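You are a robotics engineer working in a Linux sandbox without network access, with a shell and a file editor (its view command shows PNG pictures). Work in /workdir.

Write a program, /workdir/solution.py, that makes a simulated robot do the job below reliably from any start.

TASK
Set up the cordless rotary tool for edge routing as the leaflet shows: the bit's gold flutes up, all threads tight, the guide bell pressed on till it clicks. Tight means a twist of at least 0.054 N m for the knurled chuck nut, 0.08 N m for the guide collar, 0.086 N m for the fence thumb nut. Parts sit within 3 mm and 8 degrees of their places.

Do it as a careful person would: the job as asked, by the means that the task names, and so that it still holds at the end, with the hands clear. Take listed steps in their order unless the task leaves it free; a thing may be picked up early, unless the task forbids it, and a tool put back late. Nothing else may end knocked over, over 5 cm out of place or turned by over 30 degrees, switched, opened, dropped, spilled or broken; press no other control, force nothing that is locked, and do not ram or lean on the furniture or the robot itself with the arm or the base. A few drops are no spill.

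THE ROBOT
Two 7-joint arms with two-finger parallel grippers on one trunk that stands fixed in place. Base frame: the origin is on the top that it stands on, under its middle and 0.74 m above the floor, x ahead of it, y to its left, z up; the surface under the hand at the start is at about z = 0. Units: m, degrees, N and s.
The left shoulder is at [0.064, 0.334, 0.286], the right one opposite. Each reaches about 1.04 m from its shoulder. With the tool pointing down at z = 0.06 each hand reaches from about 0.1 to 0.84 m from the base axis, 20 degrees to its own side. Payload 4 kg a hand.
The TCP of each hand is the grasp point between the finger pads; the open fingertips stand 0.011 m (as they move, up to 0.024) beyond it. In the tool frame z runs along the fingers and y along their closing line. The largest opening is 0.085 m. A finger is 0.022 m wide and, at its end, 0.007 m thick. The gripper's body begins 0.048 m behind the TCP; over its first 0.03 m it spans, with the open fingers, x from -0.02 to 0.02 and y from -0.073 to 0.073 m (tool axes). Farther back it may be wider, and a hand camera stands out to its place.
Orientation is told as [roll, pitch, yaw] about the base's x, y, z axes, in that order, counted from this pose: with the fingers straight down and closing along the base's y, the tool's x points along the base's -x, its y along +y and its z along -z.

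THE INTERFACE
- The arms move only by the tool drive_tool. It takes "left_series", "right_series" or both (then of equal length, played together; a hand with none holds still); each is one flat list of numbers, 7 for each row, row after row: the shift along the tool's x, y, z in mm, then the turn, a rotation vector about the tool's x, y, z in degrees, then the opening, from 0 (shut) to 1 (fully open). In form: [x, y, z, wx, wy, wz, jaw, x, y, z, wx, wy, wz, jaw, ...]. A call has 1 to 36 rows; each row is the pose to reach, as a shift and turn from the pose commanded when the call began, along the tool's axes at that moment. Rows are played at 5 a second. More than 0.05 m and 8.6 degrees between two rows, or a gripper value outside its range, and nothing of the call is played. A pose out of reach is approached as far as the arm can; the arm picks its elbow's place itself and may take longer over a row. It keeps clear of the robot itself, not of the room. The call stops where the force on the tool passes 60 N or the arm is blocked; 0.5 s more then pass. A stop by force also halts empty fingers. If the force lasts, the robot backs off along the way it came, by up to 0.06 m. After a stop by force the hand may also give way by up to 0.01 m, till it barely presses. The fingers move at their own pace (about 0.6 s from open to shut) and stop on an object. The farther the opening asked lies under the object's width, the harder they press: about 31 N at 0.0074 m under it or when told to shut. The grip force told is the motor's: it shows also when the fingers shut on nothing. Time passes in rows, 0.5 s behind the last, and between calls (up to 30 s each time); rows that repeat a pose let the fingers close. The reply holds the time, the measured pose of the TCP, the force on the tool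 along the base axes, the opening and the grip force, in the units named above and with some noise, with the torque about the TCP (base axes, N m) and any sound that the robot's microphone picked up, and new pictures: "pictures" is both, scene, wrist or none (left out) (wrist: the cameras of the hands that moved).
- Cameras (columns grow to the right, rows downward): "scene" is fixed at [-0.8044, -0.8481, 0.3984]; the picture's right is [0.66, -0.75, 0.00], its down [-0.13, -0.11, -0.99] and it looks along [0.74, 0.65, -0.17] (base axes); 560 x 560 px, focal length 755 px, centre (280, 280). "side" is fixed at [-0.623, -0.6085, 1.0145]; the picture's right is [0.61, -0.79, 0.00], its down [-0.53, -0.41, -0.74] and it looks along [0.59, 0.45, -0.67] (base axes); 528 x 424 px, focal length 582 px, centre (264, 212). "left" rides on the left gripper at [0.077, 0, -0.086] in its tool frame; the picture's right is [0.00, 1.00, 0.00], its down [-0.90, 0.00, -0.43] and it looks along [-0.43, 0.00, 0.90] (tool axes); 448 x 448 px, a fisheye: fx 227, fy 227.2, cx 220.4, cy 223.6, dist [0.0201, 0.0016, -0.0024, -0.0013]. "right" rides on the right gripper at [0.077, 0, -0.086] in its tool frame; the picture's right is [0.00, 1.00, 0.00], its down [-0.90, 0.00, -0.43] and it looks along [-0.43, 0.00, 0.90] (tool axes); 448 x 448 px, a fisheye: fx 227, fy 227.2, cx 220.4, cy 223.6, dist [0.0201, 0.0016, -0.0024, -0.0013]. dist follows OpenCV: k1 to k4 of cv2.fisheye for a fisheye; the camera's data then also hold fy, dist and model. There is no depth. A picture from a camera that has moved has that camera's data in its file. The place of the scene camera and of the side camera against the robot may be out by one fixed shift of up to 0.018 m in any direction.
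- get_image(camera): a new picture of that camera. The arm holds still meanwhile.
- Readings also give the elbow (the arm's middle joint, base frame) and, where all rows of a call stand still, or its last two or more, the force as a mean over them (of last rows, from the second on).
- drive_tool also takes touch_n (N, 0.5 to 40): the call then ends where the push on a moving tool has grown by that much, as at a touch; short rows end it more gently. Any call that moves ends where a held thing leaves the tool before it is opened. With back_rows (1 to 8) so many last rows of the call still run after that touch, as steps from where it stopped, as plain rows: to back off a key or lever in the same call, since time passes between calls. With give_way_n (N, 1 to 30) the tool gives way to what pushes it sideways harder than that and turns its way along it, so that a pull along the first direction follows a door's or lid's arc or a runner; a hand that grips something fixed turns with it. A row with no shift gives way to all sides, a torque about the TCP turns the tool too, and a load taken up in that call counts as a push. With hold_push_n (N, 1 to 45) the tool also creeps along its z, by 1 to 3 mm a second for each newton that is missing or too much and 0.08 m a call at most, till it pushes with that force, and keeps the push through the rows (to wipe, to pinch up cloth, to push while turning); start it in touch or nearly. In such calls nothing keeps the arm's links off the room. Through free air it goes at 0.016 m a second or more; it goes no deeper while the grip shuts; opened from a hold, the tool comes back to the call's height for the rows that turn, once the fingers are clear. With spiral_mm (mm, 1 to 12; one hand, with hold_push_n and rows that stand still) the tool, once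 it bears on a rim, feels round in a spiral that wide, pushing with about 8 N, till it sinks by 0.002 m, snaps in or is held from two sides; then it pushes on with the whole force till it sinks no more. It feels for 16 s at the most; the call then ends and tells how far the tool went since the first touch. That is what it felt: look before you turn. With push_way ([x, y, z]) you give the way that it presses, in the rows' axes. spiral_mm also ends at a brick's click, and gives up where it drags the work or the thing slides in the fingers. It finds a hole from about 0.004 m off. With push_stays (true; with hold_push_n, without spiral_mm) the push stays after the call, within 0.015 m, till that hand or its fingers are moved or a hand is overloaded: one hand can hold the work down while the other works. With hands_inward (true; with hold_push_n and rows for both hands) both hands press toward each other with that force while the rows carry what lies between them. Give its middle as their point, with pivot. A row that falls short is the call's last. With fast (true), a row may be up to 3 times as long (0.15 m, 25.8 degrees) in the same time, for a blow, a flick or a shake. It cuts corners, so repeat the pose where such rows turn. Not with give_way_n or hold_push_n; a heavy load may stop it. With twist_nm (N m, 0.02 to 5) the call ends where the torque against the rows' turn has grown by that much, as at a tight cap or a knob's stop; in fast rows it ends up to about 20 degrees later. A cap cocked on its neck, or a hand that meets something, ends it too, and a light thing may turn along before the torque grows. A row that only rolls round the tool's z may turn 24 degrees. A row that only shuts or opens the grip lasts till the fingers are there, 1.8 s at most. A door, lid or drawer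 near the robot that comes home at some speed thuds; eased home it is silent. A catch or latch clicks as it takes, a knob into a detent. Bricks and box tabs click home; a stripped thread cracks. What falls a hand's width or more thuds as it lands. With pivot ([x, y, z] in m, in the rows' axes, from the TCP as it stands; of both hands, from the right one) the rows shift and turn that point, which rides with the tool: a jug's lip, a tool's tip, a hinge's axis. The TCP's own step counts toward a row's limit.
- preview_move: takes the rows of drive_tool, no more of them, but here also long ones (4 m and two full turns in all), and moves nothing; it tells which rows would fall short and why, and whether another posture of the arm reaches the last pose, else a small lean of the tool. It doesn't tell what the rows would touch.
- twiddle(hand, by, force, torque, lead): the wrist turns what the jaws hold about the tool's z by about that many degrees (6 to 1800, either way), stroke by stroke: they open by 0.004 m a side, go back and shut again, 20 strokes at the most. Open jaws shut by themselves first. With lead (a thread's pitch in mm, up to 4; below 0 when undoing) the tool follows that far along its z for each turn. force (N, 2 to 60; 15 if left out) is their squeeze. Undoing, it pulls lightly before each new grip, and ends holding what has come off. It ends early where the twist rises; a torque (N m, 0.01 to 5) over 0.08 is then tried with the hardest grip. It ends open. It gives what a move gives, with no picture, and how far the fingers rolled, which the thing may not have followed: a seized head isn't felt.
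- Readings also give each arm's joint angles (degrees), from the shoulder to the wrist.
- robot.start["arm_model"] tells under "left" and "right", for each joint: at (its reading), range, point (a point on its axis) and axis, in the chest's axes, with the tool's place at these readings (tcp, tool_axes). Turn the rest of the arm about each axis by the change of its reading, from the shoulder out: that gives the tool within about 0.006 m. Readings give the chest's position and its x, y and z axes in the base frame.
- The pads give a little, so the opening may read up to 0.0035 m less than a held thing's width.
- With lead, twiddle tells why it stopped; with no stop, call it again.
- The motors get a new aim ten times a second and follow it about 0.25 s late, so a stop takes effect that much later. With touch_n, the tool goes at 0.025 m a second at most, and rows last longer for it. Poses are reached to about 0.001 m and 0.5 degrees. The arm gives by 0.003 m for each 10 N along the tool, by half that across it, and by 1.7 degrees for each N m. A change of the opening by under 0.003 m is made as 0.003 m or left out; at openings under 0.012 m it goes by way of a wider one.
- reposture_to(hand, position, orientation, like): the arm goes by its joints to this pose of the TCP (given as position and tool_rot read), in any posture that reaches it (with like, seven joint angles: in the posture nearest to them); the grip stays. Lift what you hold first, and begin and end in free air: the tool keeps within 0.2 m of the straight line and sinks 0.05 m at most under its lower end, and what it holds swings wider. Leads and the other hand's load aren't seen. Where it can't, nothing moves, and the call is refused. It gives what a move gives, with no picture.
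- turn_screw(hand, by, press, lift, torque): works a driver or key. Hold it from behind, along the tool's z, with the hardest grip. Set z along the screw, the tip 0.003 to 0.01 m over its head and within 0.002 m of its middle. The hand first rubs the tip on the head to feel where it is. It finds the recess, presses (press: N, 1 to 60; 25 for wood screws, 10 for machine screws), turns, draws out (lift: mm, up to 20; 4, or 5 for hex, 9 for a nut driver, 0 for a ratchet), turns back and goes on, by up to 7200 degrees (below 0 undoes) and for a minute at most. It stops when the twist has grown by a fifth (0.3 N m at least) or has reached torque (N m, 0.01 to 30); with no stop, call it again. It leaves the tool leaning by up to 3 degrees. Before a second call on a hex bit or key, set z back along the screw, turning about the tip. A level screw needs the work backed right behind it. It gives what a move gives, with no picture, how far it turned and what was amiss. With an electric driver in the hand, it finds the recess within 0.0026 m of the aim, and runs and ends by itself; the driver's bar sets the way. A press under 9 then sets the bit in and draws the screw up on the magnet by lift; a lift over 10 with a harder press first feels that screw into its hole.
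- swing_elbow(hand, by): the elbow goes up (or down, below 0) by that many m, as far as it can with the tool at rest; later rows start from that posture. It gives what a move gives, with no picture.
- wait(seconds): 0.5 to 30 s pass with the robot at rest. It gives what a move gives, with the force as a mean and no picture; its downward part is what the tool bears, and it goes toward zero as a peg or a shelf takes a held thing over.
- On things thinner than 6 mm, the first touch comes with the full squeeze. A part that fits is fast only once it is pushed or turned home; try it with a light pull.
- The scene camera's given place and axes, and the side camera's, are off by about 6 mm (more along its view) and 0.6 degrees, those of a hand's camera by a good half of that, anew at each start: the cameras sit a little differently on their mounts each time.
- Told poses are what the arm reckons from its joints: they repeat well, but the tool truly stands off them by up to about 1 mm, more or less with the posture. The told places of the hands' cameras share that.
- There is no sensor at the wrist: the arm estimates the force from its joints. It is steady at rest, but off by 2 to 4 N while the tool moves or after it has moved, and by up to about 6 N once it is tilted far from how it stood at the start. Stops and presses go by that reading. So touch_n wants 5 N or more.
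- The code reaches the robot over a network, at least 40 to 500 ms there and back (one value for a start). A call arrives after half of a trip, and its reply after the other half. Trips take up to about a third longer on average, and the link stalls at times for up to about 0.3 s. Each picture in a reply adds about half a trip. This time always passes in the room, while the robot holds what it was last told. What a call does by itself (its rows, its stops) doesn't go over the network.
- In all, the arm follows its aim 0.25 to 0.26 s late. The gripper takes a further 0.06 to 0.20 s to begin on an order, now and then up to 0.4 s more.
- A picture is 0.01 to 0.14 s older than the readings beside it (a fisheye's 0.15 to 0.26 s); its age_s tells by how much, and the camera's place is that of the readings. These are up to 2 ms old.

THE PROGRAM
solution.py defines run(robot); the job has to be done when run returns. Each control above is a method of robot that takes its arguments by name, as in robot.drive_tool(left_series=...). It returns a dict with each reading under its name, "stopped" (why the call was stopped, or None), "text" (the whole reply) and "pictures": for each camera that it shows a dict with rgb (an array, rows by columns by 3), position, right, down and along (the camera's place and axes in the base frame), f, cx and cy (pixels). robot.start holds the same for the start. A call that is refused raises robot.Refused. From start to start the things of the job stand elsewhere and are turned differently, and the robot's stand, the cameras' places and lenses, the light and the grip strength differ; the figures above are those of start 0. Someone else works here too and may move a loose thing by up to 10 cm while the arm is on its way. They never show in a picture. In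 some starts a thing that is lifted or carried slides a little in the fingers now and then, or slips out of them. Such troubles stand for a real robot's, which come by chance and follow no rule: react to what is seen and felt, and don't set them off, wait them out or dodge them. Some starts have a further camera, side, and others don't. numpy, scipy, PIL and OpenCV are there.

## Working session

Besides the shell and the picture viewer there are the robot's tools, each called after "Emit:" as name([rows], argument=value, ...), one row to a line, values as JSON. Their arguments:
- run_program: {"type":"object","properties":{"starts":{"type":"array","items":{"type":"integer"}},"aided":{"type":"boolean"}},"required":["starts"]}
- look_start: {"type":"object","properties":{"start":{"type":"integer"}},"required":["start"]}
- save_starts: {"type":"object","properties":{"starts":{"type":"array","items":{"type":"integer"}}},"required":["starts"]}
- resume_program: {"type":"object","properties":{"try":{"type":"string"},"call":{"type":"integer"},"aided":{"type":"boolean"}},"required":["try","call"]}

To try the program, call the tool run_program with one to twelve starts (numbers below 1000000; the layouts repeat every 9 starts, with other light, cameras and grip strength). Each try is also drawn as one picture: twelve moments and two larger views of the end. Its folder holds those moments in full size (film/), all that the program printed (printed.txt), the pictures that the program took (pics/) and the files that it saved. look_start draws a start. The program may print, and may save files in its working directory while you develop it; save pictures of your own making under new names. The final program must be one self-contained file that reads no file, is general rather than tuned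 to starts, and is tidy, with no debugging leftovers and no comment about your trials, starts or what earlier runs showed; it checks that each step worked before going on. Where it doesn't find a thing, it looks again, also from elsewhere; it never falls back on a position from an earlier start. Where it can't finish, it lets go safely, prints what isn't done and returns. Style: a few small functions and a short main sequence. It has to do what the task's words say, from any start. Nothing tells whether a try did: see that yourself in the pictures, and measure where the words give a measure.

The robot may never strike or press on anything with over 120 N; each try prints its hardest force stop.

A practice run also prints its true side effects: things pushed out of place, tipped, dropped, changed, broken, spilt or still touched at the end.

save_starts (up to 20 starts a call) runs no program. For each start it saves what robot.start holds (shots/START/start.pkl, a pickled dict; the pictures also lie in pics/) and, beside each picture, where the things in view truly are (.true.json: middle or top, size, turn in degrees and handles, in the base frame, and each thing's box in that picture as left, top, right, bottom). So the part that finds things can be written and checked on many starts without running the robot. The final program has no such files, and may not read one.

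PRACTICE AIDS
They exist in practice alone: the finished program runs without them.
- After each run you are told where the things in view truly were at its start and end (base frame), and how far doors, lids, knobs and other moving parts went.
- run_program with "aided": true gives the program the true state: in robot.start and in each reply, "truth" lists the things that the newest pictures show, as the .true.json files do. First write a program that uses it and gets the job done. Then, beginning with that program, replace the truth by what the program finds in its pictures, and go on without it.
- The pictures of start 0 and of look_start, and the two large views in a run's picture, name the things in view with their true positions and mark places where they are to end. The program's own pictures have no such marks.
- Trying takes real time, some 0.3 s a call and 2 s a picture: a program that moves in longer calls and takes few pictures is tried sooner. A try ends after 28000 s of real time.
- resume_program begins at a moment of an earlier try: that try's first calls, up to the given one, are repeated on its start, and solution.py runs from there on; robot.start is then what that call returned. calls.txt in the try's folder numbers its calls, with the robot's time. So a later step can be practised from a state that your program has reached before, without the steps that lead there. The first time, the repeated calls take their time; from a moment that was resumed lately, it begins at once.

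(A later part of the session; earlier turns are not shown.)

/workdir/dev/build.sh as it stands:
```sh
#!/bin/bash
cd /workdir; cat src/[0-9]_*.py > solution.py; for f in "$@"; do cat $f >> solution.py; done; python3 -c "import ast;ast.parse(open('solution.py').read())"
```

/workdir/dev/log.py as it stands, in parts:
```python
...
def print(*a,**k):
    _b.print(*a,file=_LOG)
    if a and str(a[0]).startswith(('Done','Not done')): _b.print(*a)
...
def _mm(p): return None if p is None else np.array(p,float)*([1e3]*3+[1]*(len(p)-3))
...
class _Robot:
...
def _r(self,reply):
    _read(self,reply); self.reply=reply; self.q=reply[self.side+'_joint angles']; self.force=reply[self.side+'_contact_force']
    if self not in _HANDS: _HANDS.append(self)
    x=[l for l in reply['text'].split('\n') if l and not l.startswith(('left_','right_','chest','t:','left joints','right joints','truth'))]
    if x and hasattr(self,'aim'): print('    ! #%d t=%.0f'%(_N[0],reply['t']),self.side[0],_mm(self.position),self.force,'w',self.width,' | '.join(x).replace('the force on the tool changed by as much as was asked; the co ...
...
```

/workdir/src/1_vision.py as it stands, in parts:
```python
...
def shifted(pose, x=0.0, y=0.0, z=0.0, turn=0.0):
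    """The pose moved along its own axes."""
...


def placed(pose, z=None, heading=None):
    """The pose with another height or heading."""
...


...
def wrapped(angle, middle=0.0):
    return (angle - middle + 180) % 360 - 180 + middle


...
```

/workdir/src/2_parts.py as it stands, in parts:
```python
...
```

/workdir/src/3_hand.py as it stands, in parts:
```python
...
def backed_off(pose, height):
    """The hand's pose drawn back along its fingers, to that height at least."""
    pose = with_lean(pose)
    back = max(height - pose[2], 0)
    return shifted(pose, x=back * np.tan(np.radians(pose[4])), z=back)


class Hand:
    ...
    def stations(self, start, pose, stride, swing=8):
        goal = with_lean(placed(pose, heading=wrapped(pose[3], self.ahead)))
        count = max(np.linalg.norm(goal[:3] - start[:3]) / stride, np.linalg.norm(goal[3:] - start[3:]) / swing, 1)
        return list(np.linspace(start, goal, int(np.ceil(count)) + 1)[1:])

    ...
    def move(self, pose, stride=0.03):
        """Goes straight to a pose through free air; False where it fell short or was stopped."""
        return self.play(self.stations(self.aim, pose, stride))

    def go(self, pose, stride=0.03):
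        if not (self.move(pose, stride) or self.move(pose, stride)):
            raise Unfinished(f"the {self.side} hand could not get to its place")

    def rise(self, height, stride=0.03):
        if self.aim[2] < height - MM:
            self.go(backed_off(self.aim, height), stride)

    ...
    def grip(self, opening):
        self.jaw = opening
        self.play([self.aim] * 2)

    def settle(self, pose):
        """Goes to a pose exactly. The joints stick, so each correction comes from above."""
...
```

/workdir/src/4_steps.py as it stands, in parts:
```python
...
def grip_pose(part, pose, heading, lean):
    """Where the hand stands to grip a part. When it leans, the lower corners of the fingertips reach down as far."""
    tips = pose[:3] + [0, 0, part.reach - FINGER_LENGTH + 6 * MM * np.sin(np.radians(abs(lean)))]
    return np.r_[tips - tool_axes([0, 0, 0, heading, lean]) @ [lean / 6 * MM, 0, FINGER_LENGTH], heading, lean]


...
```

```bash
cd /workdir
cat > dev/exp.py <<'EOF'


def run(robot):
    robot=_Robot(robot)
    left, right = Hand(robot, "left"), Hand(robot, "right")
    h=right; h.jaw=0.017
    h.rise(0.09)
    g=grip_pose(PART,np.array(TOP),HEAD,LEAN); g[2]+=DZ
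    h.go(backed_off(g,0.09)); h.grip(PART.width+0.01); h.go(g,0.01); h.settle(g)
    h.grip(JAW)
    last=[None]
    def tr(i):
        r=robot._r.get_image(camera=h.side); t=r['truth']; t=t.get('things',t) if isinstance(t,dict) else t
        t=min(t,key=lambda t:np.linalg.norm(t['centre']-h.position))
        v=np.r_[h.axes.T@(t['centre']-h.position)*1e3,t['tilt'],wrapped(t['yaw']-h.aim[3]),h.width*1e3]
        if last[0] is None or (np.abs(v-last[0])>[1.3,1.3,1.3,1.5,2.5,0.15]).any():
            print('EV',t['name'],i,h.reply['t'],_mm(h.position),v,h.reply[h.side+'_grasp_force']); last[0]=v
    tr(-1)
    p0=h.aim.copy(); A=placed(p0,z=0.29); B=A+[-0.03,-0.13,0,0,0]
    for i,p in enumerate([shifted(p0,z=0.025),placed(p0,z=0.17),A,B,A,B]):
      for s in h.stations(h.aim,p,0.025 if i in (0,2,3) else 0.15):
        h.move(s,stride=0.005 if i==0 else 0.03); tr(i)
        if h.width<0.6*PART.width: return
    print('EV survived')
PART,TOP,HEAD,LEAN,DZ,JAW=COLLET,(.155,.08,.033,0),202.5,0,-0.001,0
EOF
dev/build.sh dev/log.py dev/exp.py
```

```text
(no output)
```

Emit:
resume_program(try="017_start20", call=67, aided=true)

```text
start 20: the program ran to its end; ended at 125 s after 39 calls; force stops 0; side effects: eg collet is still touched; picture: runs/024_start20/film.png
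truly, at the start (base frame, m): collet middle [0.155, 0.08, 0.023], turned -90.0 degrees; fluted trimming bit middle [0.155, 0.13, 0.041], turned -90.0 degrees; edge fence middle [0.26, -0.335, 0.009], turned -70.0 degrees; knurled chuck nut middle [0.153, 0.166, 0.023], turned -100.0 degrees; guide collar middle [0.029, 0.106, 0.017], turned -91.0 degrees; guide bell middle [0.272, -0.203, 0.036], turned -94.0 degrees; fence thumb nut middle [0.129, -0.213, 0.007], turned -98.0 degrees; fence thumb nut middle [-0.029, -0.251, 0.007], turned -72.0 degrees; edge guide leaflet middle [0.301, 0.15, 0.133], turned -93.0 degrees; cordless rotary tool middle [0.125, -0.05, 0.087], turned -90.0 degrees; sander leaflet middle [0.339, -0.65, 0.133], turned -90.0 degrees
truly, at the end (base frame, m): collet middle [0.124, -0.051, 0.263], turned -90.0 degrees; fluted trimming bit middle [0.155, 0.13, 0.041], turned -90.0 degrees; edge fence middle [0.26, -0.335, 0.009], turned -70.0 degrees; knurled chuck nut middle [0.153, 0.166, 0.023], turned -100.0 degrees; guide collar middle [0.029, 0.106, 0.017], turned -91.0 degrees; guide bell middle [0.272, -0.203, 0.036], turned -94.0 degrees; fence thumb nut middle [0.129, -0.213, 0.007], turned -98.0 degrees; fence thumb nut middle [-0.029, -0.251, 0.007], turned -72.0 degrees; cordless rotary tool middle [0.125, -0.05, 0.087], turned -90.0 degrees; edge guide leaflet middle [0.301, 0.15, 0.133], turned -93.0 degrees; blue t-shirt middle [0.064, 0.567, 0.032], its own corners (two of the hem, then the upper outer ends) [[0.059, 0.646, 0.001], [0.068, 0.574, 0.001], [-0.034, 0.517, 0.001], [0.141, 0.622, 0.001]], the middle of its top edge [0.042, 0.483, 0.005], 20% lying open
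```

```bash
cd /workdir && cat runs/024*/log.txt; sed -i 's/^PART,TOP.*/PART,TOP,HEAD,LEAN,DZ,JAW=CHUCK_NUT,(.153,.166,.034,0),180,0,0.003,0/' dev/exp.py; dev/build.sh dev/log.py dev/exp.py
```

```text
  settle #5 [155.   80.   49.  202.5   0. ] miss [-0.2  0.2  0.3] q [ 64  38 -19 110  21  34 106]
  shut 0.0068
EV collet -1 103.5 [154.8  80.2  49.4] [ 0.03 -0.35 26.4   0.   67.5   6.8 ] 43.2
EV collet 1 108.6 [154.5  79.9 170.7] [ 0.52  0.14 27.7   0.   67.5   6.8 ] 43.4
EV collet 3 114.5 [148.7  57.1 289.3] [-0.1  -0.35 26.3   0.   67.5   6.8 ] 43.0
EV survived
```

Emit:
resume_program(try="017_start20", call=67, aided=true)

```text
start 20: the program crashed; ended at 105 s after 7 calls; force stops 0; side effects: eg bit is still touched; eg nut is still touched; picture: runs/025_start20/film.png
truly, at the start (base frame, m): collet middle [0.155, 0.08, 0.023], turned -90.0 degrees; fluted trimming bit middle [0.155, 0.13, 0.041], turned -90.0 degrees; edge fence middle [0.26, -0.335, 0.009], turned -70.0 degrees; knurled chuck nut middle [0.153, 0.166, 0.023], turned -100.0 degrees; guide collar middle [0.029, 0.106, 0.017], turned -91.0 degrees; guide bell middle [0.272, -0.203, 0.036], turned -94.0 degrees; fence thumb nut middle [0.129, -0.213, 0.007], turned -98.0 degrees; fence thumb nut middle [-0.029, -0.251, 0.007], turned -72.0 degrees; edge guide leaflet middle [0.301, 0.15, 0.133], turned -93.0 degrees; cordless rotary tool middle [0.125, -0.05, 0.087], turned -90.0 degrees; sander leaflet middle [0.339, -0.65, 0.133], turned -90.0 degrees
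truly, at the end (base frame, m): collet middle [0.155, 0.08, 0.023], turned -90.0 degrees; fluted trimming bit middle [0.155, 0.132, 0.041], turned -108.0 degrees; edge fence middle [0.26, -0.335, 0.009], turned -70.0 degrees; knurled chuck nut middle [0.154, 0.158, 0.025], turned -105.0 degrees; guide collar middle [0.029, 0.106, 0.017], turned -91.0 degrees; guide bell middle [0.272, -0.203, 0.036], turned -94.0 degrees; fence thumb nut middle [0.129, -0.213, 0.007], turned -98.0 degrees; fence thumb nut middle [-0.029, -0.251, 0.007], turned -72.0 degrees; edge guide leaflet middle [0.301, 0.15, 0.133], turned -93.0 degrees; cordless rotary tool middle [0.125, -0.05, 0.087], turned -90.0 degrees; blue t-shirt middle [0.064, 0.567, 0.032], its own corners (two of the hem, then the upper outer ends) [[0.059, 0.646, 0.001], [0.068, 0.574, 0.001], [-0.034, 0.517, 0.001], [0.141, 0.622, 0.001]], the middle of its top edge [0.042, 0.483, 0.005], 20% lying open
Traceback (most recent call last):
  File "solution.py", line 964, in run
    h.go(backed_off(g,0.09)); h.grip(PART.width+0.01); h.go(g,0.01); h.settle(g)
                                                                     ~~~~~~~~^^^
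  File "solution.py", line 924, in g
    r=f(*a,**k); show(r,*a,**k); return r
  File "solution.py", line 423, in settle
    self.play([shifted(aim, z=rise) for rise in (3 * MM, 1.5 * MM, 0)])
    ~~~~~~~~~^^^^^^^^^^^^^^^^^^^^^^^^^^^^^^^^^^^^^^^^^^^^^^^^^^^^^^^^^^
  File "solution.py", line 363, in play
    self.read(self.robot.drive_tool(**self.series(chunk, self.jaw), **options))
              ~~~~~~~~~~~~~~~~~~~~~^^^^^^^^^^^^^^^^^^^^^^^^^^^^^^^^^^^^^^^^^^^
  File "solution.py", line 897, in g
    _N[0]+=1; r=f(**k)
                ~^^^^^
Refused: row 1 steps farther than a row can; nothing moved
```

```bash
cd /workdir && cat runs/025*/log.txt
```

```text
    ! #6 t=104 r [153.2 143.5  56.7] [-0.8, -5.5, 3.1] w 0.0264 stops so far: 1 | stopped in row 3 (right hand): the arm was blocked (hand on something outside); the commanded pose is now the measured one
```

```bash
cd /workdir && ls && wc -l src/*.py dev/*.py && cat src/1_vision.py
```

```text
dev
pics
runs
shots
solution.py
src
src_v1
start0
  211 src/1_vision.py
   81 src/2_parts.py
  186 src/3_hand.py
  402 src/4_steps.py
   40 dev/ba.py
   35 dev/base.py
   36 dev/cam.py
   25 dev/exp.py
   29 dev/fit.py
   11 dev/lay.py
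  183 dev/lib.py
   75 dev/log.py
   10 dev/mont.py
   44 dev/ring.py
   10 dev/sharp.py
   11 dev/t1.py
   31 dev/t2.py
   26 dev/t3.py
   18 dev/view.py
 1464 total
"""Sets up the cordless rotary tool for edge routing, in the leaflet's order.

The right hand fits the collet, bit, chuck nut and collar, the left hand the bell, fence and thumb nuts.
Things are found with the hand cameras, by matching their outlines at their known heights.
A pose is [x, y, z, heading] in m and degrees. A hand's heading is the side on which its camera stands out;
its pose may have a fifth figure, the lean of the wrist toward that side.
"""
import re
from dataclasses import dataclass, replace
from itertools import product

import cv2
import numpy as np
from scipy.optimize import least_squares
from scipy.spatial.transform import Rotation

MM = 0.001


class Unfinished(Exception):
    """A step could not be done."""


# ---------------------------------------------------------------- poses and outlines

def spin(heading):
    return Rotation.from_euler("z", heading, degrees=True).as_matrix()


def shifted(pose, x=0.0, y=0.0, z=0.0, turn=0.0):
    """The pose moved along its own axes."""
    return np.r_[pose[:3] + spin(pose[3]) @ [x, y, z], pose[3] + turn, pose[4:]]


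def placed(pose, z=None, heading=None):
    """The pose with another height or heading."""
    return np.r_[pose[:2], pose[2] if z is None else z, pose[3] if heading is None else heading, pose[4:]]


def apart(a, b):
    """Distance of two poses in plan."""
    return np.linalg.norm(np.subtract(a[:2], b[:2]))


def wrapped(angle, middle=0.0):
    return (angle - middle + 180) % 360 - 180 + middle


def circle(radius, brighter=0, centre=(0, 0), arc=(0, 360), count=24, wall=0):
    """An outline: rows of [x, y, normal x, normal y, brighter, wall], from sizes in mm.

    brighter is 1 where the outside is the brighter side, -1 where the inside is, 0 for either.
    wall is the height of a side face that looks like the top, so that its lower edge shows instead.
    """
    angles = np.radians(np.linspace(*arc, count, endpoint=False))
    normals = np.c_[np.cos(angles), np.sin(angles)]
    return np.c_[(centre + radius * normals) * MM, normals, np.tile([brighter, wall * MM], (count, 1))]


def sides(corners, brighter=0, count=14, wall=0):
    """An outline along a chain of corners that runs anticlockwise."""
    steps = np.linspace(0.08, 0.92, count)[:, None]
    edges = []
    for a, b in zip(np.array(corners[:-1]), np.array(corners[1:])):
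        way = (b - a) / np.linalg.norm(b - a)
        edges.append(np.c_[(a + steps * (b - a)) * MM, np.tile([way[1], -way[0], brighter, wall * MM], (count, 1))])
    return np.vstack(edges)


def box(back, front, half_width, brighter=0):
    return sides([(back, -half_width), (front, -half_width), (front, half_width),
                  (back, half_width), (back, -half_width)], brighter)


def laid(outline, pose, eye=None):
    """An outline's points and normals in the base frame, as they show from eye."""
    axes = spin(pose[3])[:, :2].T
    points, normals = outline[:, :2] @ axes + pose[:3], outline[:, 2:4] @ axes
    if eye is not None:
        points[:, 2] -= outline[:, 5] * (((eye - points) * normals).sum(1) > 0)
    return points, normals


# ---------------------------------------------------------------- pictures

class View:
    """A fisheye picture, and where it was taken. The mount is the camera's own shift and turn off its told place."""

    def __init__(self, picture, mount):
        self.rgb = picture["rgb"].astype(np.float32)
        self.focal = np.array([picture["f"], picture["fy"]])
        self.centre = np.array([picture["cx"], picture["cy"]])
        self.bend = [*picture["dist"][::-1], 1]
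        self.told_position = np.array(picture["position"])
        self.told_axes = Rotation.from_matrix(np.c_[picture["right"], picture["down"], picture["along"]]).as_matrix()
        self.remount(mount)

    def remount(self, mount):
        self.position = self.told_position + self.told_axes @ mount[:3]
        self.axes = self.told_axes @ Rotation.from_rotvec(mount[3:]).as_matrix()
        return self

    def project(self, points):
        local = (points - self.position) @ self.axes
        aside = np.hypot(local[..., 0], local[..., 1]) + 1e-12
        angle = np.arctan2(aside, local[..., 2])
        scale = angle * np.polyval(self.bend, angle ** 2) / aside
        return local[..., :2] * scale[..., None] * self.focal + self.centre

    def at(self, pixels):
        return cv2.remap(self.rgb, pixels.astype(np.float32), None, cv2.INTER_CUBIC, borderMode=cv2.BORDER_REPLICATE)

    def plan(self, centre, cells, cell):
        """The level plane through centre as seen from above (rows along x), and which of it lies in the picture."""
        steps = np.arange(-cells, cells + 1) * cell
        pixels = self.project(np.dstack(np.meshgrid(steps, steps, 0, indexing="ij")) + centre[:3])
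        return self.at(pixels).clip(0), np.linalg.norm(pixels - self.centre, axis=2) < 0.95 * self.focal[0]

    def pixel_size(self, point):
        return np.linalg.norm(point[:3] - self.position) / self.focal[0]


def edge_fields(image, seen):
    """Edge directions of a plan, levelled in strength: two signed layers and two that ignore the sign."""
    gx, gy = np.gradient(cv2.GaussianBlur(np.sqrt(image), (0, 0), 1.0), axis=(0, 1))
    xx, yy, xy = (gx * gx).mean(2), (gy * gy).mean(2), (gx * gy).mean(2)
    power = xx + yy + 0.12 ** 2
    fields = np.dstack([gx.mean(2) / np.sqrt(power), gy.mean(2) / np.sqrt(power), (xx - yy) / power, 2 * xy / power])
    return fields * seen[..., None]


def outline_scores(view, outline, centre, cells, cell, headings):
    """How well an outline fits at each cell round centre, and at which heading it fits best there."""
    margin = int(np.linalg.norm(outline[:, :2], axis=1).max() / cell) + 2
    fields = edge_fields(*view.plan(centre, cells + margin, cell))
    sign = outline[:, 4:5]
    scores = []
    for heading in headings:
        points, normals = laid(outline, np.r_[0, 0, 0, heading])
        nx, ny = normals[:, 0], normals[:, 1]
        weights = np.c_[sign * normals[:, :2], (sign == 0) * np.c_[nx * nx - ny * ny, 2 * nx * ny]]
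        kernel = np.zeros((2 * margin + 1, 2 * margin + 1, 4), np.float32)
        np.add.at(kernel, tuple(np.rint(points[:, :2] / cell).astype(int).T + margin), weights / len(outline))
        scores.append(cv2.matchTemplate(fields, kernel, cv2.TM_CCORR))
    return np.max(scores, axis=0), np.asarray(headings)[np.argmax(scores, axis=0)]


def goldness(image):
    return np.log((image[..., 0] + image[..., 1] + 16) / (2 * image[..., 2] + 16))


def paleness(view, centre, cells, cell, radius):
    """A penalty for each cell round centre where a disc is no more golden than its surroundings."""
    margin = int(6 * radius / cell)
    gold = goldness(view.plan(centre, cells + margin, cell)[0])
    excess = cv2.GaussianBlur(gold, (0, 0), 0.6 * radius / cell) - cv2.GaussianBlur(gold, (0, 0), 3 * radius / cell)
    return np.clip(0.5 - 5 * excess[margin:-margin, margin:-margin], 0, 1)


def flute_scores(view, tip, cells, cell):
    """How much a thin gold rod seems to stand at each cell round tip, with its upper end at that height."""
    layers = []
    for depth in np.linspace(1, 23, 12) * MM:
        image, seen = view.plan(tip[:3] - [0, 0, depth], cells, cell)
        gold = goldness(image) * seen
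        layers.append(cv2.GaussianBlur(gold, (0, 0), 1.0 * MM / cell) - cv2.GaussianBlur(gold, (0, 0), 3 * MM / cell))
    return np.mean(layers, axis=0)


def trace(view, outline, pose, reach):
    """Where the picture's edges lie beside the outline: pixels, their normals and how sure each is."""
    points, normals = laid(outline, pose, view.position)
    pixels = view.project(points)
    along = view.project(points + np.cross([0, 0, 1e-4], normals)) - pixels
    along /= np.linalg.norm(along, axis=1)[:, None]
    across = np.c_[-along[:, 1], along[:, 0]]
    steps = np.arange(-reach - 0.5, reach + 0.55, 0.1)
    rays = pixels[:, None] + steps[:, None] * across[:, None]
    profiles = np.mean([view.at(rays + aside * along[:, None]) for aside in (-0.7, 0, 0.7)], axis=0)
    change = profiles[:, 10:] - profiles[:, :-10]
    sign = outline[:, 4:5]
    strength = np.where(sign != 0, change.mean(2) * sign, np.sqrt((change ** 2).mean(2)))
    best = strength.argmax(1)
    sure = np.clip(strength.max(1) / 12 - 0.3, 0, 1) * (best > 0) * (best < strength.shape[1] - 1)
    return pixels + steps[5 + best, None] * across, across, sure


def misfit(view, outline, pose, edges):
    pixels, across, sure = edges
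    return ((view.project(laid(outline, pose, view.position)[0]) - pixels) * across).sum(1) * sure


class Clutter:
    """A map of how unlike the bare top each place round centre looks, from 0 to 1."""

    CELL, CELLS = 2 * MM, 150

    def __init__(self, views, centre):
        self.centre = np.r_[centre[:2], 6 * MM]
        maps = []
        for view in views:
            image, seen = view.plan(self.centre, self.CELLS, self.CELL)
            tones = np.dstack([np.log(image.mean(2) + 8) / 0.5, goldness(image) / 0.2])
            maps.append(np.where(seen, np.linalg.norm(tones - np.median(tones[seen], axis=0), axis=2), 1))
        self.map = np.clip(2 * np.min(maps, axis=0) - 1, 0, 1)

    def under(self, pose, xs, ys):
        """The mean over a grid of places, given in the pose's axes."""
        points = np.array([(x, y, 0) for x in xs for y in ys]) @ spin(pose[3]).T + pose[:3]
        cells = np.rint((points - self.centre)[:, :2] / self.CELL).astype(int) + self.CELLS
        return self.map[tuple(cells.clip(0, 2 * self.CELLS).T)].mean()
```

```bash
cd /workdir && cat src/2_parts.py
```

```text
# ---------------------------------------------------------------- the parts

@dataclass(eq=False)
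class Part:
    name: str
    outline: object       # of its top face; None for the bit, which is told by its flutes
    height: float         # of that face above its foot
    width: float = 0.0    # between the fingers
    reach: float = 0.0    # height of the TCP above that face when gripping
    least: float = 0.6    # score from which it counts as seen
    turns: bool = False   # whether its heading matters
    gold: bool = False
    vague: float = 1.0    # how much less exactly than a plain ring its outline is found


def rings(hole, rim, brighter=0):
    return np.vstack([circle(hole, 1), circle(rim, brighter)])


STAND = Part("tool stand", np.vstack([box(-42.5, 42.5, 42.5), box(-23, 23, 23, 1)]), 46 * MM, least=0.4, turns=True)
RACK = Part("rack", box(-85, 85, 20, -1), 12 * MM, turns=True)
SHAFT = Part("tool shaft", rings(2.7, 4.1, -1), 167 * MM)
COLLET = Part("collet", rings(1.8, 3.5), 20 * MM, 7 * MM, 17 * MM, least=0.5, gold=True)
BIT = Part("bit", None, 58 * MM, 3.2 * MM, -8 * MM, least=0.15)
CHUCK_NUT = Part("chuck nut", rings(1.7, 5.9), 22 * MM, 15 * MM, 13 * MM)
CHUCK_TOP = replace(CHUCK_NUT, outline=circle(5.9, -1, count=36))
COLLAR = Part("guide collar", rings(10, 13.6), 33 * MM, 30 * MM, 7 * MM, least=0.5)
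BELL = Part("guide bell", np.vstack([circle(29, arc=(55, 310), count=32, wall=3), circle(19, count=32),
                                     sides([(21, -29), (56, -29), (56, 29), (21, 29)], wall=3)]),
            53 * MM, 58 * MM, 8 * MM, least=0.45, turns=True, vague=2)
FENCE = Part("fence", np.vstack([circle(2.45, 1, (13, side), count=12) for side in (-20, 20)] + [box(-19, 24, 29, -1)]),
             10 * MM, 58 * MM, 11 * MM, turns=True)
FENCE_TOP = replace(FENCE, outline=box(-19, 24, 29, -1), vague=8)
THUMB_NUT = Part("thumb nut", rings(2, 7.6), 14 * MM, 16 * MM, 12.5 * MM, gold=True)


def spot(views, part, guess, reach, turn=10):
    """The best place for a part near guess that all views agree on, and its score."""
    radius = 0 if part.outline is None else np.linalg.norm(part.outline[:, :2], axis=1).max()
    cell = max(0.5 * min(view.pixel_size(guess) for view in views), radius / 45)
    cells = int(reach / cell) + 1
    headings = guess[3] + (np.arange(-turn, turn + 1, 3) if part.turns else np.zeros(1))
    maps = []
    for view in views:
        if part.outline is None:
            scores = flute_scores(view, guess, cells, cell)
            best = np.full_like(scores, guess[3])
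        else:
            scores, best = outline_scores(view, part.outline, guess, cells, cell, headings)
        if part.gold:
            scores = scores - paleness(view, guess, cells, cell, radius)
        maps.append(scores)
    agreed = np.min([cv2.dilate(scores, np.ones((3, 3))) for scores in maps], axis=0)
    index = np.unravel_index(np.argmax(agreed + np.mean(maps, axis=0)), agreed.shape)
    return np.r_[guess[:2] + (np.array(index) - cells) * cell, guess[2], best[index]], agreed[index]


def sight(view, part, guess, reach):
    """A part's pose as one view shows it, fitted to its edges, or None where it isn't seen."""
    pose, score = spot([view], part, guess, reach)
    if score < part.least:
        return None
    free = np.eye(4)[:4 if part.turns else 2] * [MM, MM, MM, 1]
    for search in (2.5, 1.8, 1.3):
        edges = trace(view, part.outline, pose, search)
        step = least_squares(lambda x: misfit(view, part.outline, pose + x @ free, edges),
                             np.zeros(len(free)), loss="cauchy", f_scale=0.4).x
        pose = pose + step @ free
    return pose


def cross_flutes(views, guess):
    """Where the bit stands, from views of two sides, or None where it isn't seen."""
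    cell, cells = 0.1 * MM, 140
    maps = np.array([flute_scores(view, guess, cells, cell)[90:-90, 90:-90] for view in views])
    row, column = np.unravel_index(np.argmax(maps.sum(0)), maps.shape[1:])
    if maps[:, row, column].min() < BIT.least:
        return None
    return guess + np.r_[(row - 50) * cell, (column - 50) * cell, 0, 0]
```

```bash
cd /workdir && cat src/3_hand.py
```

```text
# ---------------------------------------------------------------- the hands

FULL_OPENING = 0.085
TRAVEL_Z = 0.29        # TCP height at which any held part clears the finished tool
HOVER_Z = 0.09         # TCP height at which open fingers clear every loose part
TOUCH_N = 8
WRIST_TURN = 152       # how far the heading may go to either side
POINTING_DOWN = np.diag([1.0, -1.0, -1.0])


def with_lean(pose):
    return np.r_[pose, 0][:5]


def tool_axes(pose):
    return Rotation.from_euler("ZY", with_lean(pose)[3:], degrees=True).as_matrix() @ POINTING_DOWN


def backed_off(pose, height):
    """The hand's pose drawn back along its fingers, to that height at least."""
    pose = with_lean(pose)
    back = max(height - pose[2], 0)
    return shifted(pose, x=back * np.tan(np.radians(pose[4])), z=back)


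class Hand:
    def __init__(self, robot, side):
        self.robot, self.side = robot, side
        self.sign = 1 if side == "left" else -1
        self.shoulder = (0.064, 0.334 * self.sign)
        self.ahead = -80 * self.sign                   # the heading in the middle of the wrist's range
        self.facing = -90 if side == "left" else 180   # the heading for work on the tool
        self.mount = np.zeros(6)
        self.mount_weight = np.diag(1 / np.array([0.003, 0.003, 0.004, 0.006, 0.006, 0.006]))
        self.hold, self.jaw, self.sounds = None, FULL_OPENING, []
        self.read(robot.start)
        self.resume()

    def read(self, reply):
        self.text, self.stopped = reply["text"], reply["stopped"]
        self.position = np.array(reply[f"{self.side}_position"])
        turn = Rotation.from_euler("xyz", reply[f"{self.side}_tool_rot"], degrees=True)
        self.axes = turn.as_matrix() @ tool_axes([0, 0, 0, 180])
        self.width = reply[f"{self.side}_grip_width"]
        self.push = reply[f"{self.side}_contact_force"][2]
        self.sounds += re.findall(r"heard: (.*)", self.text)

    def resume(self):
        """Takes the measured pose as the commanded one, as the robot does after a stop."""
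        heading = wrapped(np.degrees(np.arctan2(self.axes[1, 0], self.axes[0, 0])), self.ahead)
        self.aim = np.r_[self.position, heading, -np.degrees(np.arcsin(self.axes[2, 0]))]
        self.aim_axes = self.axes

    def stations(self, start, pose, stride, swing=8):
        goal = with_lean(placed(pose, heading=wrapped(pose[3], self.ahead)))
        count = max(np.linalg.norm(goal[:3] - start[:3]) / stride, np.linalg.norm(goal[3:] - start[3:]) / swing, 1)
        return list(np.linspace(start, goal, int(np.ceil(count)) + 1)[1:])

    def series(self, stations, jaw):
        rows = [[*self.aim_axes.T @ (station[:3] - self.aim[:3]) / MM,
                 *Rotation.from_matrix(self.aim_axes.T @ tool_axes(station)).as_rotvec(degrees=True),
                 min(jaw / FULL_OPENING, 1)] for station in stations]
        return {f"{self.side}_series": np.ravel(rows).tolist()}

    def play(self, stations, **options):
        """Drives through the stations; False where the robot stopped or fell short."""
        for first in range(0, len(stations), 20):
            chunk = stations[first:first + 20]
            self.read(self.robot.drive_tool(**self.series(chunk, self.jaw), **options))
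            if self.stopped or "out of reach" in self.text:
                self.resume()
                return False
            self.aim, self.aim_axes = chunk[-1], tool_axes(chunk[-1])
        return True

    def move(self, pose, stride=0.03):
        """Goes straight to a pose through free air; False where it fell short or was stopped."""
        return self.play(self.stations(self.aim, pose, stride))

    def go(self, pose, stride=0.03):
        if not (self.move(pose, stride) or self.move(pose, stride)):
            raise Unfinished(f"the {self.side} hand could not get to its place")

    def rise(self, height, stride=0.03):
        if self.aim[2] < height - MM:
            self.go(backed_off(self.aim, height), stride)

    def can_follow(self, path, jaw):
        stations = [self.aim]
        for pose in path:
            stations += self.stations(stations[-1], pose, 0.1, 30)
        reply = self.robot.preview_move(**self.series(stations[1:37], jaw))
        return "row" not in str(reply.get(f"{self.side} hand would fall short"))

    def ceilings(self, pose):
        """Heights for crossing over a place: the lower ones only far out, where the arm is stretched."""
        return (TRAVEL_Z, 0.2, 0.12) if apart(pose, self.shoulder) > 0.56 else (TRAVEL_Z,)

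    def routes(self, pose):
        """Ways to a pose: back along the fingers, across, and down along the fingers; the highest first."""
        goal = with_lean(placed(pose, heading=wrapped(pose[3], self.ahead)))
        for leave, arrive in sorted(product(self.ceilings(self.aim), self.ceilings(goal)), key=sum, reverse=True):
            up, down = backed_off(self.aim, leave), backed_off(goal, arrive)
            between = [placed((up + down) / 2, z=max(up[2], down[2]))] if leave != arrive else []
            yield [up, *between, down, goal]

    def follow(self, route):
        for pose in route:
            if np.abs((pose - self.aim) / [MM, MM, MM, 1, 1]).max() > 0.5:
                self.go(pose)

    def travel(self, pose):
        routes = list(self.routes(pose))
        self.follow(next((route for route in routes if self.can_follow(route, self.jaw)), routes[0]))

    def grip(self, opening):
        self.jaw = opening
        self.play([self.aim] * 2)

    def settle(self, pose):
        """Goes to a pose exactly. The joints stick, so each correction comes from above."""
        self.go(pose, stride=0.015)
        aim = self.aim.copy()
        for _ in range(4):
            miss = pose[:2] - self.position[:2]
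            if np.linalg.norm(miss) < 0.35 * MM:
                return
            aim[:2] += miss * (0.5 if np.linalg.norm(miss) < MM else 1)
            self.play([shifted(aim, z=rise) for rise in (3 * MM, 1.5 * MM, 0)])

    def lower(self, distance):
        """Sinks until something is touched, by distance at the most."""
        start, axes = self.aim, self.aim_axes
        if not self.play(self.stations(start, shifted(start, z=-distance), 1.5 * MM), touch_n=TOUCH_N):
            self.aim, self.aim_axes = placed(start, z=self.position[2]), axes

    def twiddle(self, by, torque, lead):
        """Screws the held part on; returns the degrees rolled and whether the torque was reached."""
        self.read(self.robot.twiddle(hand=self.side, by=by, force=15, torque=torque, lead=lead))
        self.resume()
        self.jaw = self.width
        rolled = re.search(r"fingers rolled: (-?[\d.]+)", self.text)
        return float(rolled[1]) if rolled else 0.0, "rose to the torque" in self.text

    def reposture(self, x, y, heading, like):
        position = [x, self.sign * y, 0.42]
        self.read(self.robot.reposture_to(hand=self.side, position=position,
                                          orientation=[0, 0, wrapped(heading + 180)], like=like))
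        self.resume()

    def make_ready(self):
        """Takes the elbow-up posture in front of the robot."""
        self.reposture(0.23, 0.16, -130 * self.sign, [45, -18, 0, 92, 0, 105, 85])

    def park(self):
        """Stretches out to the side, clear of the other arm's work."""
        self.reposture(0.06, 0.57, 0, [-90, -18, 0, 92, 0, 105, 90])
        self.go([0.06, self.sign * 0.75, 0.42, 0])

    def look(self):
        self.read(self.robot.wait(seconds=0.5))
        return View(self.robot.get_image(camera=self.side)["pictures"][self.side], self.mount)

    def triangulate(self, part, sightings, guess, slack):
        """A part's pose from (view, pose) sightings, its height being known to slack. Also refines the mount."""
        marks = circle(25, count=4) if part.turns else circle(0, count=1)
        seen = [(view, view.project(laid(marks, pose)[0])) for view, pose in sightings]
        start = np.r_[self.mount, placed(sightings[-1][1], z=guess[2])]
        unit = np.r_[[MM] * 9, 1]
        blur = 0.25 * len(marks) ** 0.5 * part.vague

        def errors(x):
            mount, pose = np.split(start + x * unit, [6])
            pixels = [view.remount(mount).project(laid(marks, pose)[0]) - shown for view, shown in seen]
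            return np.r_[np.ravel(pixels) / blur, self.mount_weight @ (mount - self.mount),
                         (pose[2] - guess[2]) / slack, x[9] / 30]

        fit = least_squares(errors, np.zeros(10))
        if np.abs(fit.fun).max() > 5:
            raise Unfinished(f"the views of the {part.name} disagree")
        spread = np.linalg.inv(fit.jac.T @ fit.jac)[:6, :6] * MM ** 2
        self.mount, pose = np.split(start + fit.x * unit, [6])
        self.mount_weight = np.linalg.cholesky(np.linalg.inv(spread)).T
        return pose
```

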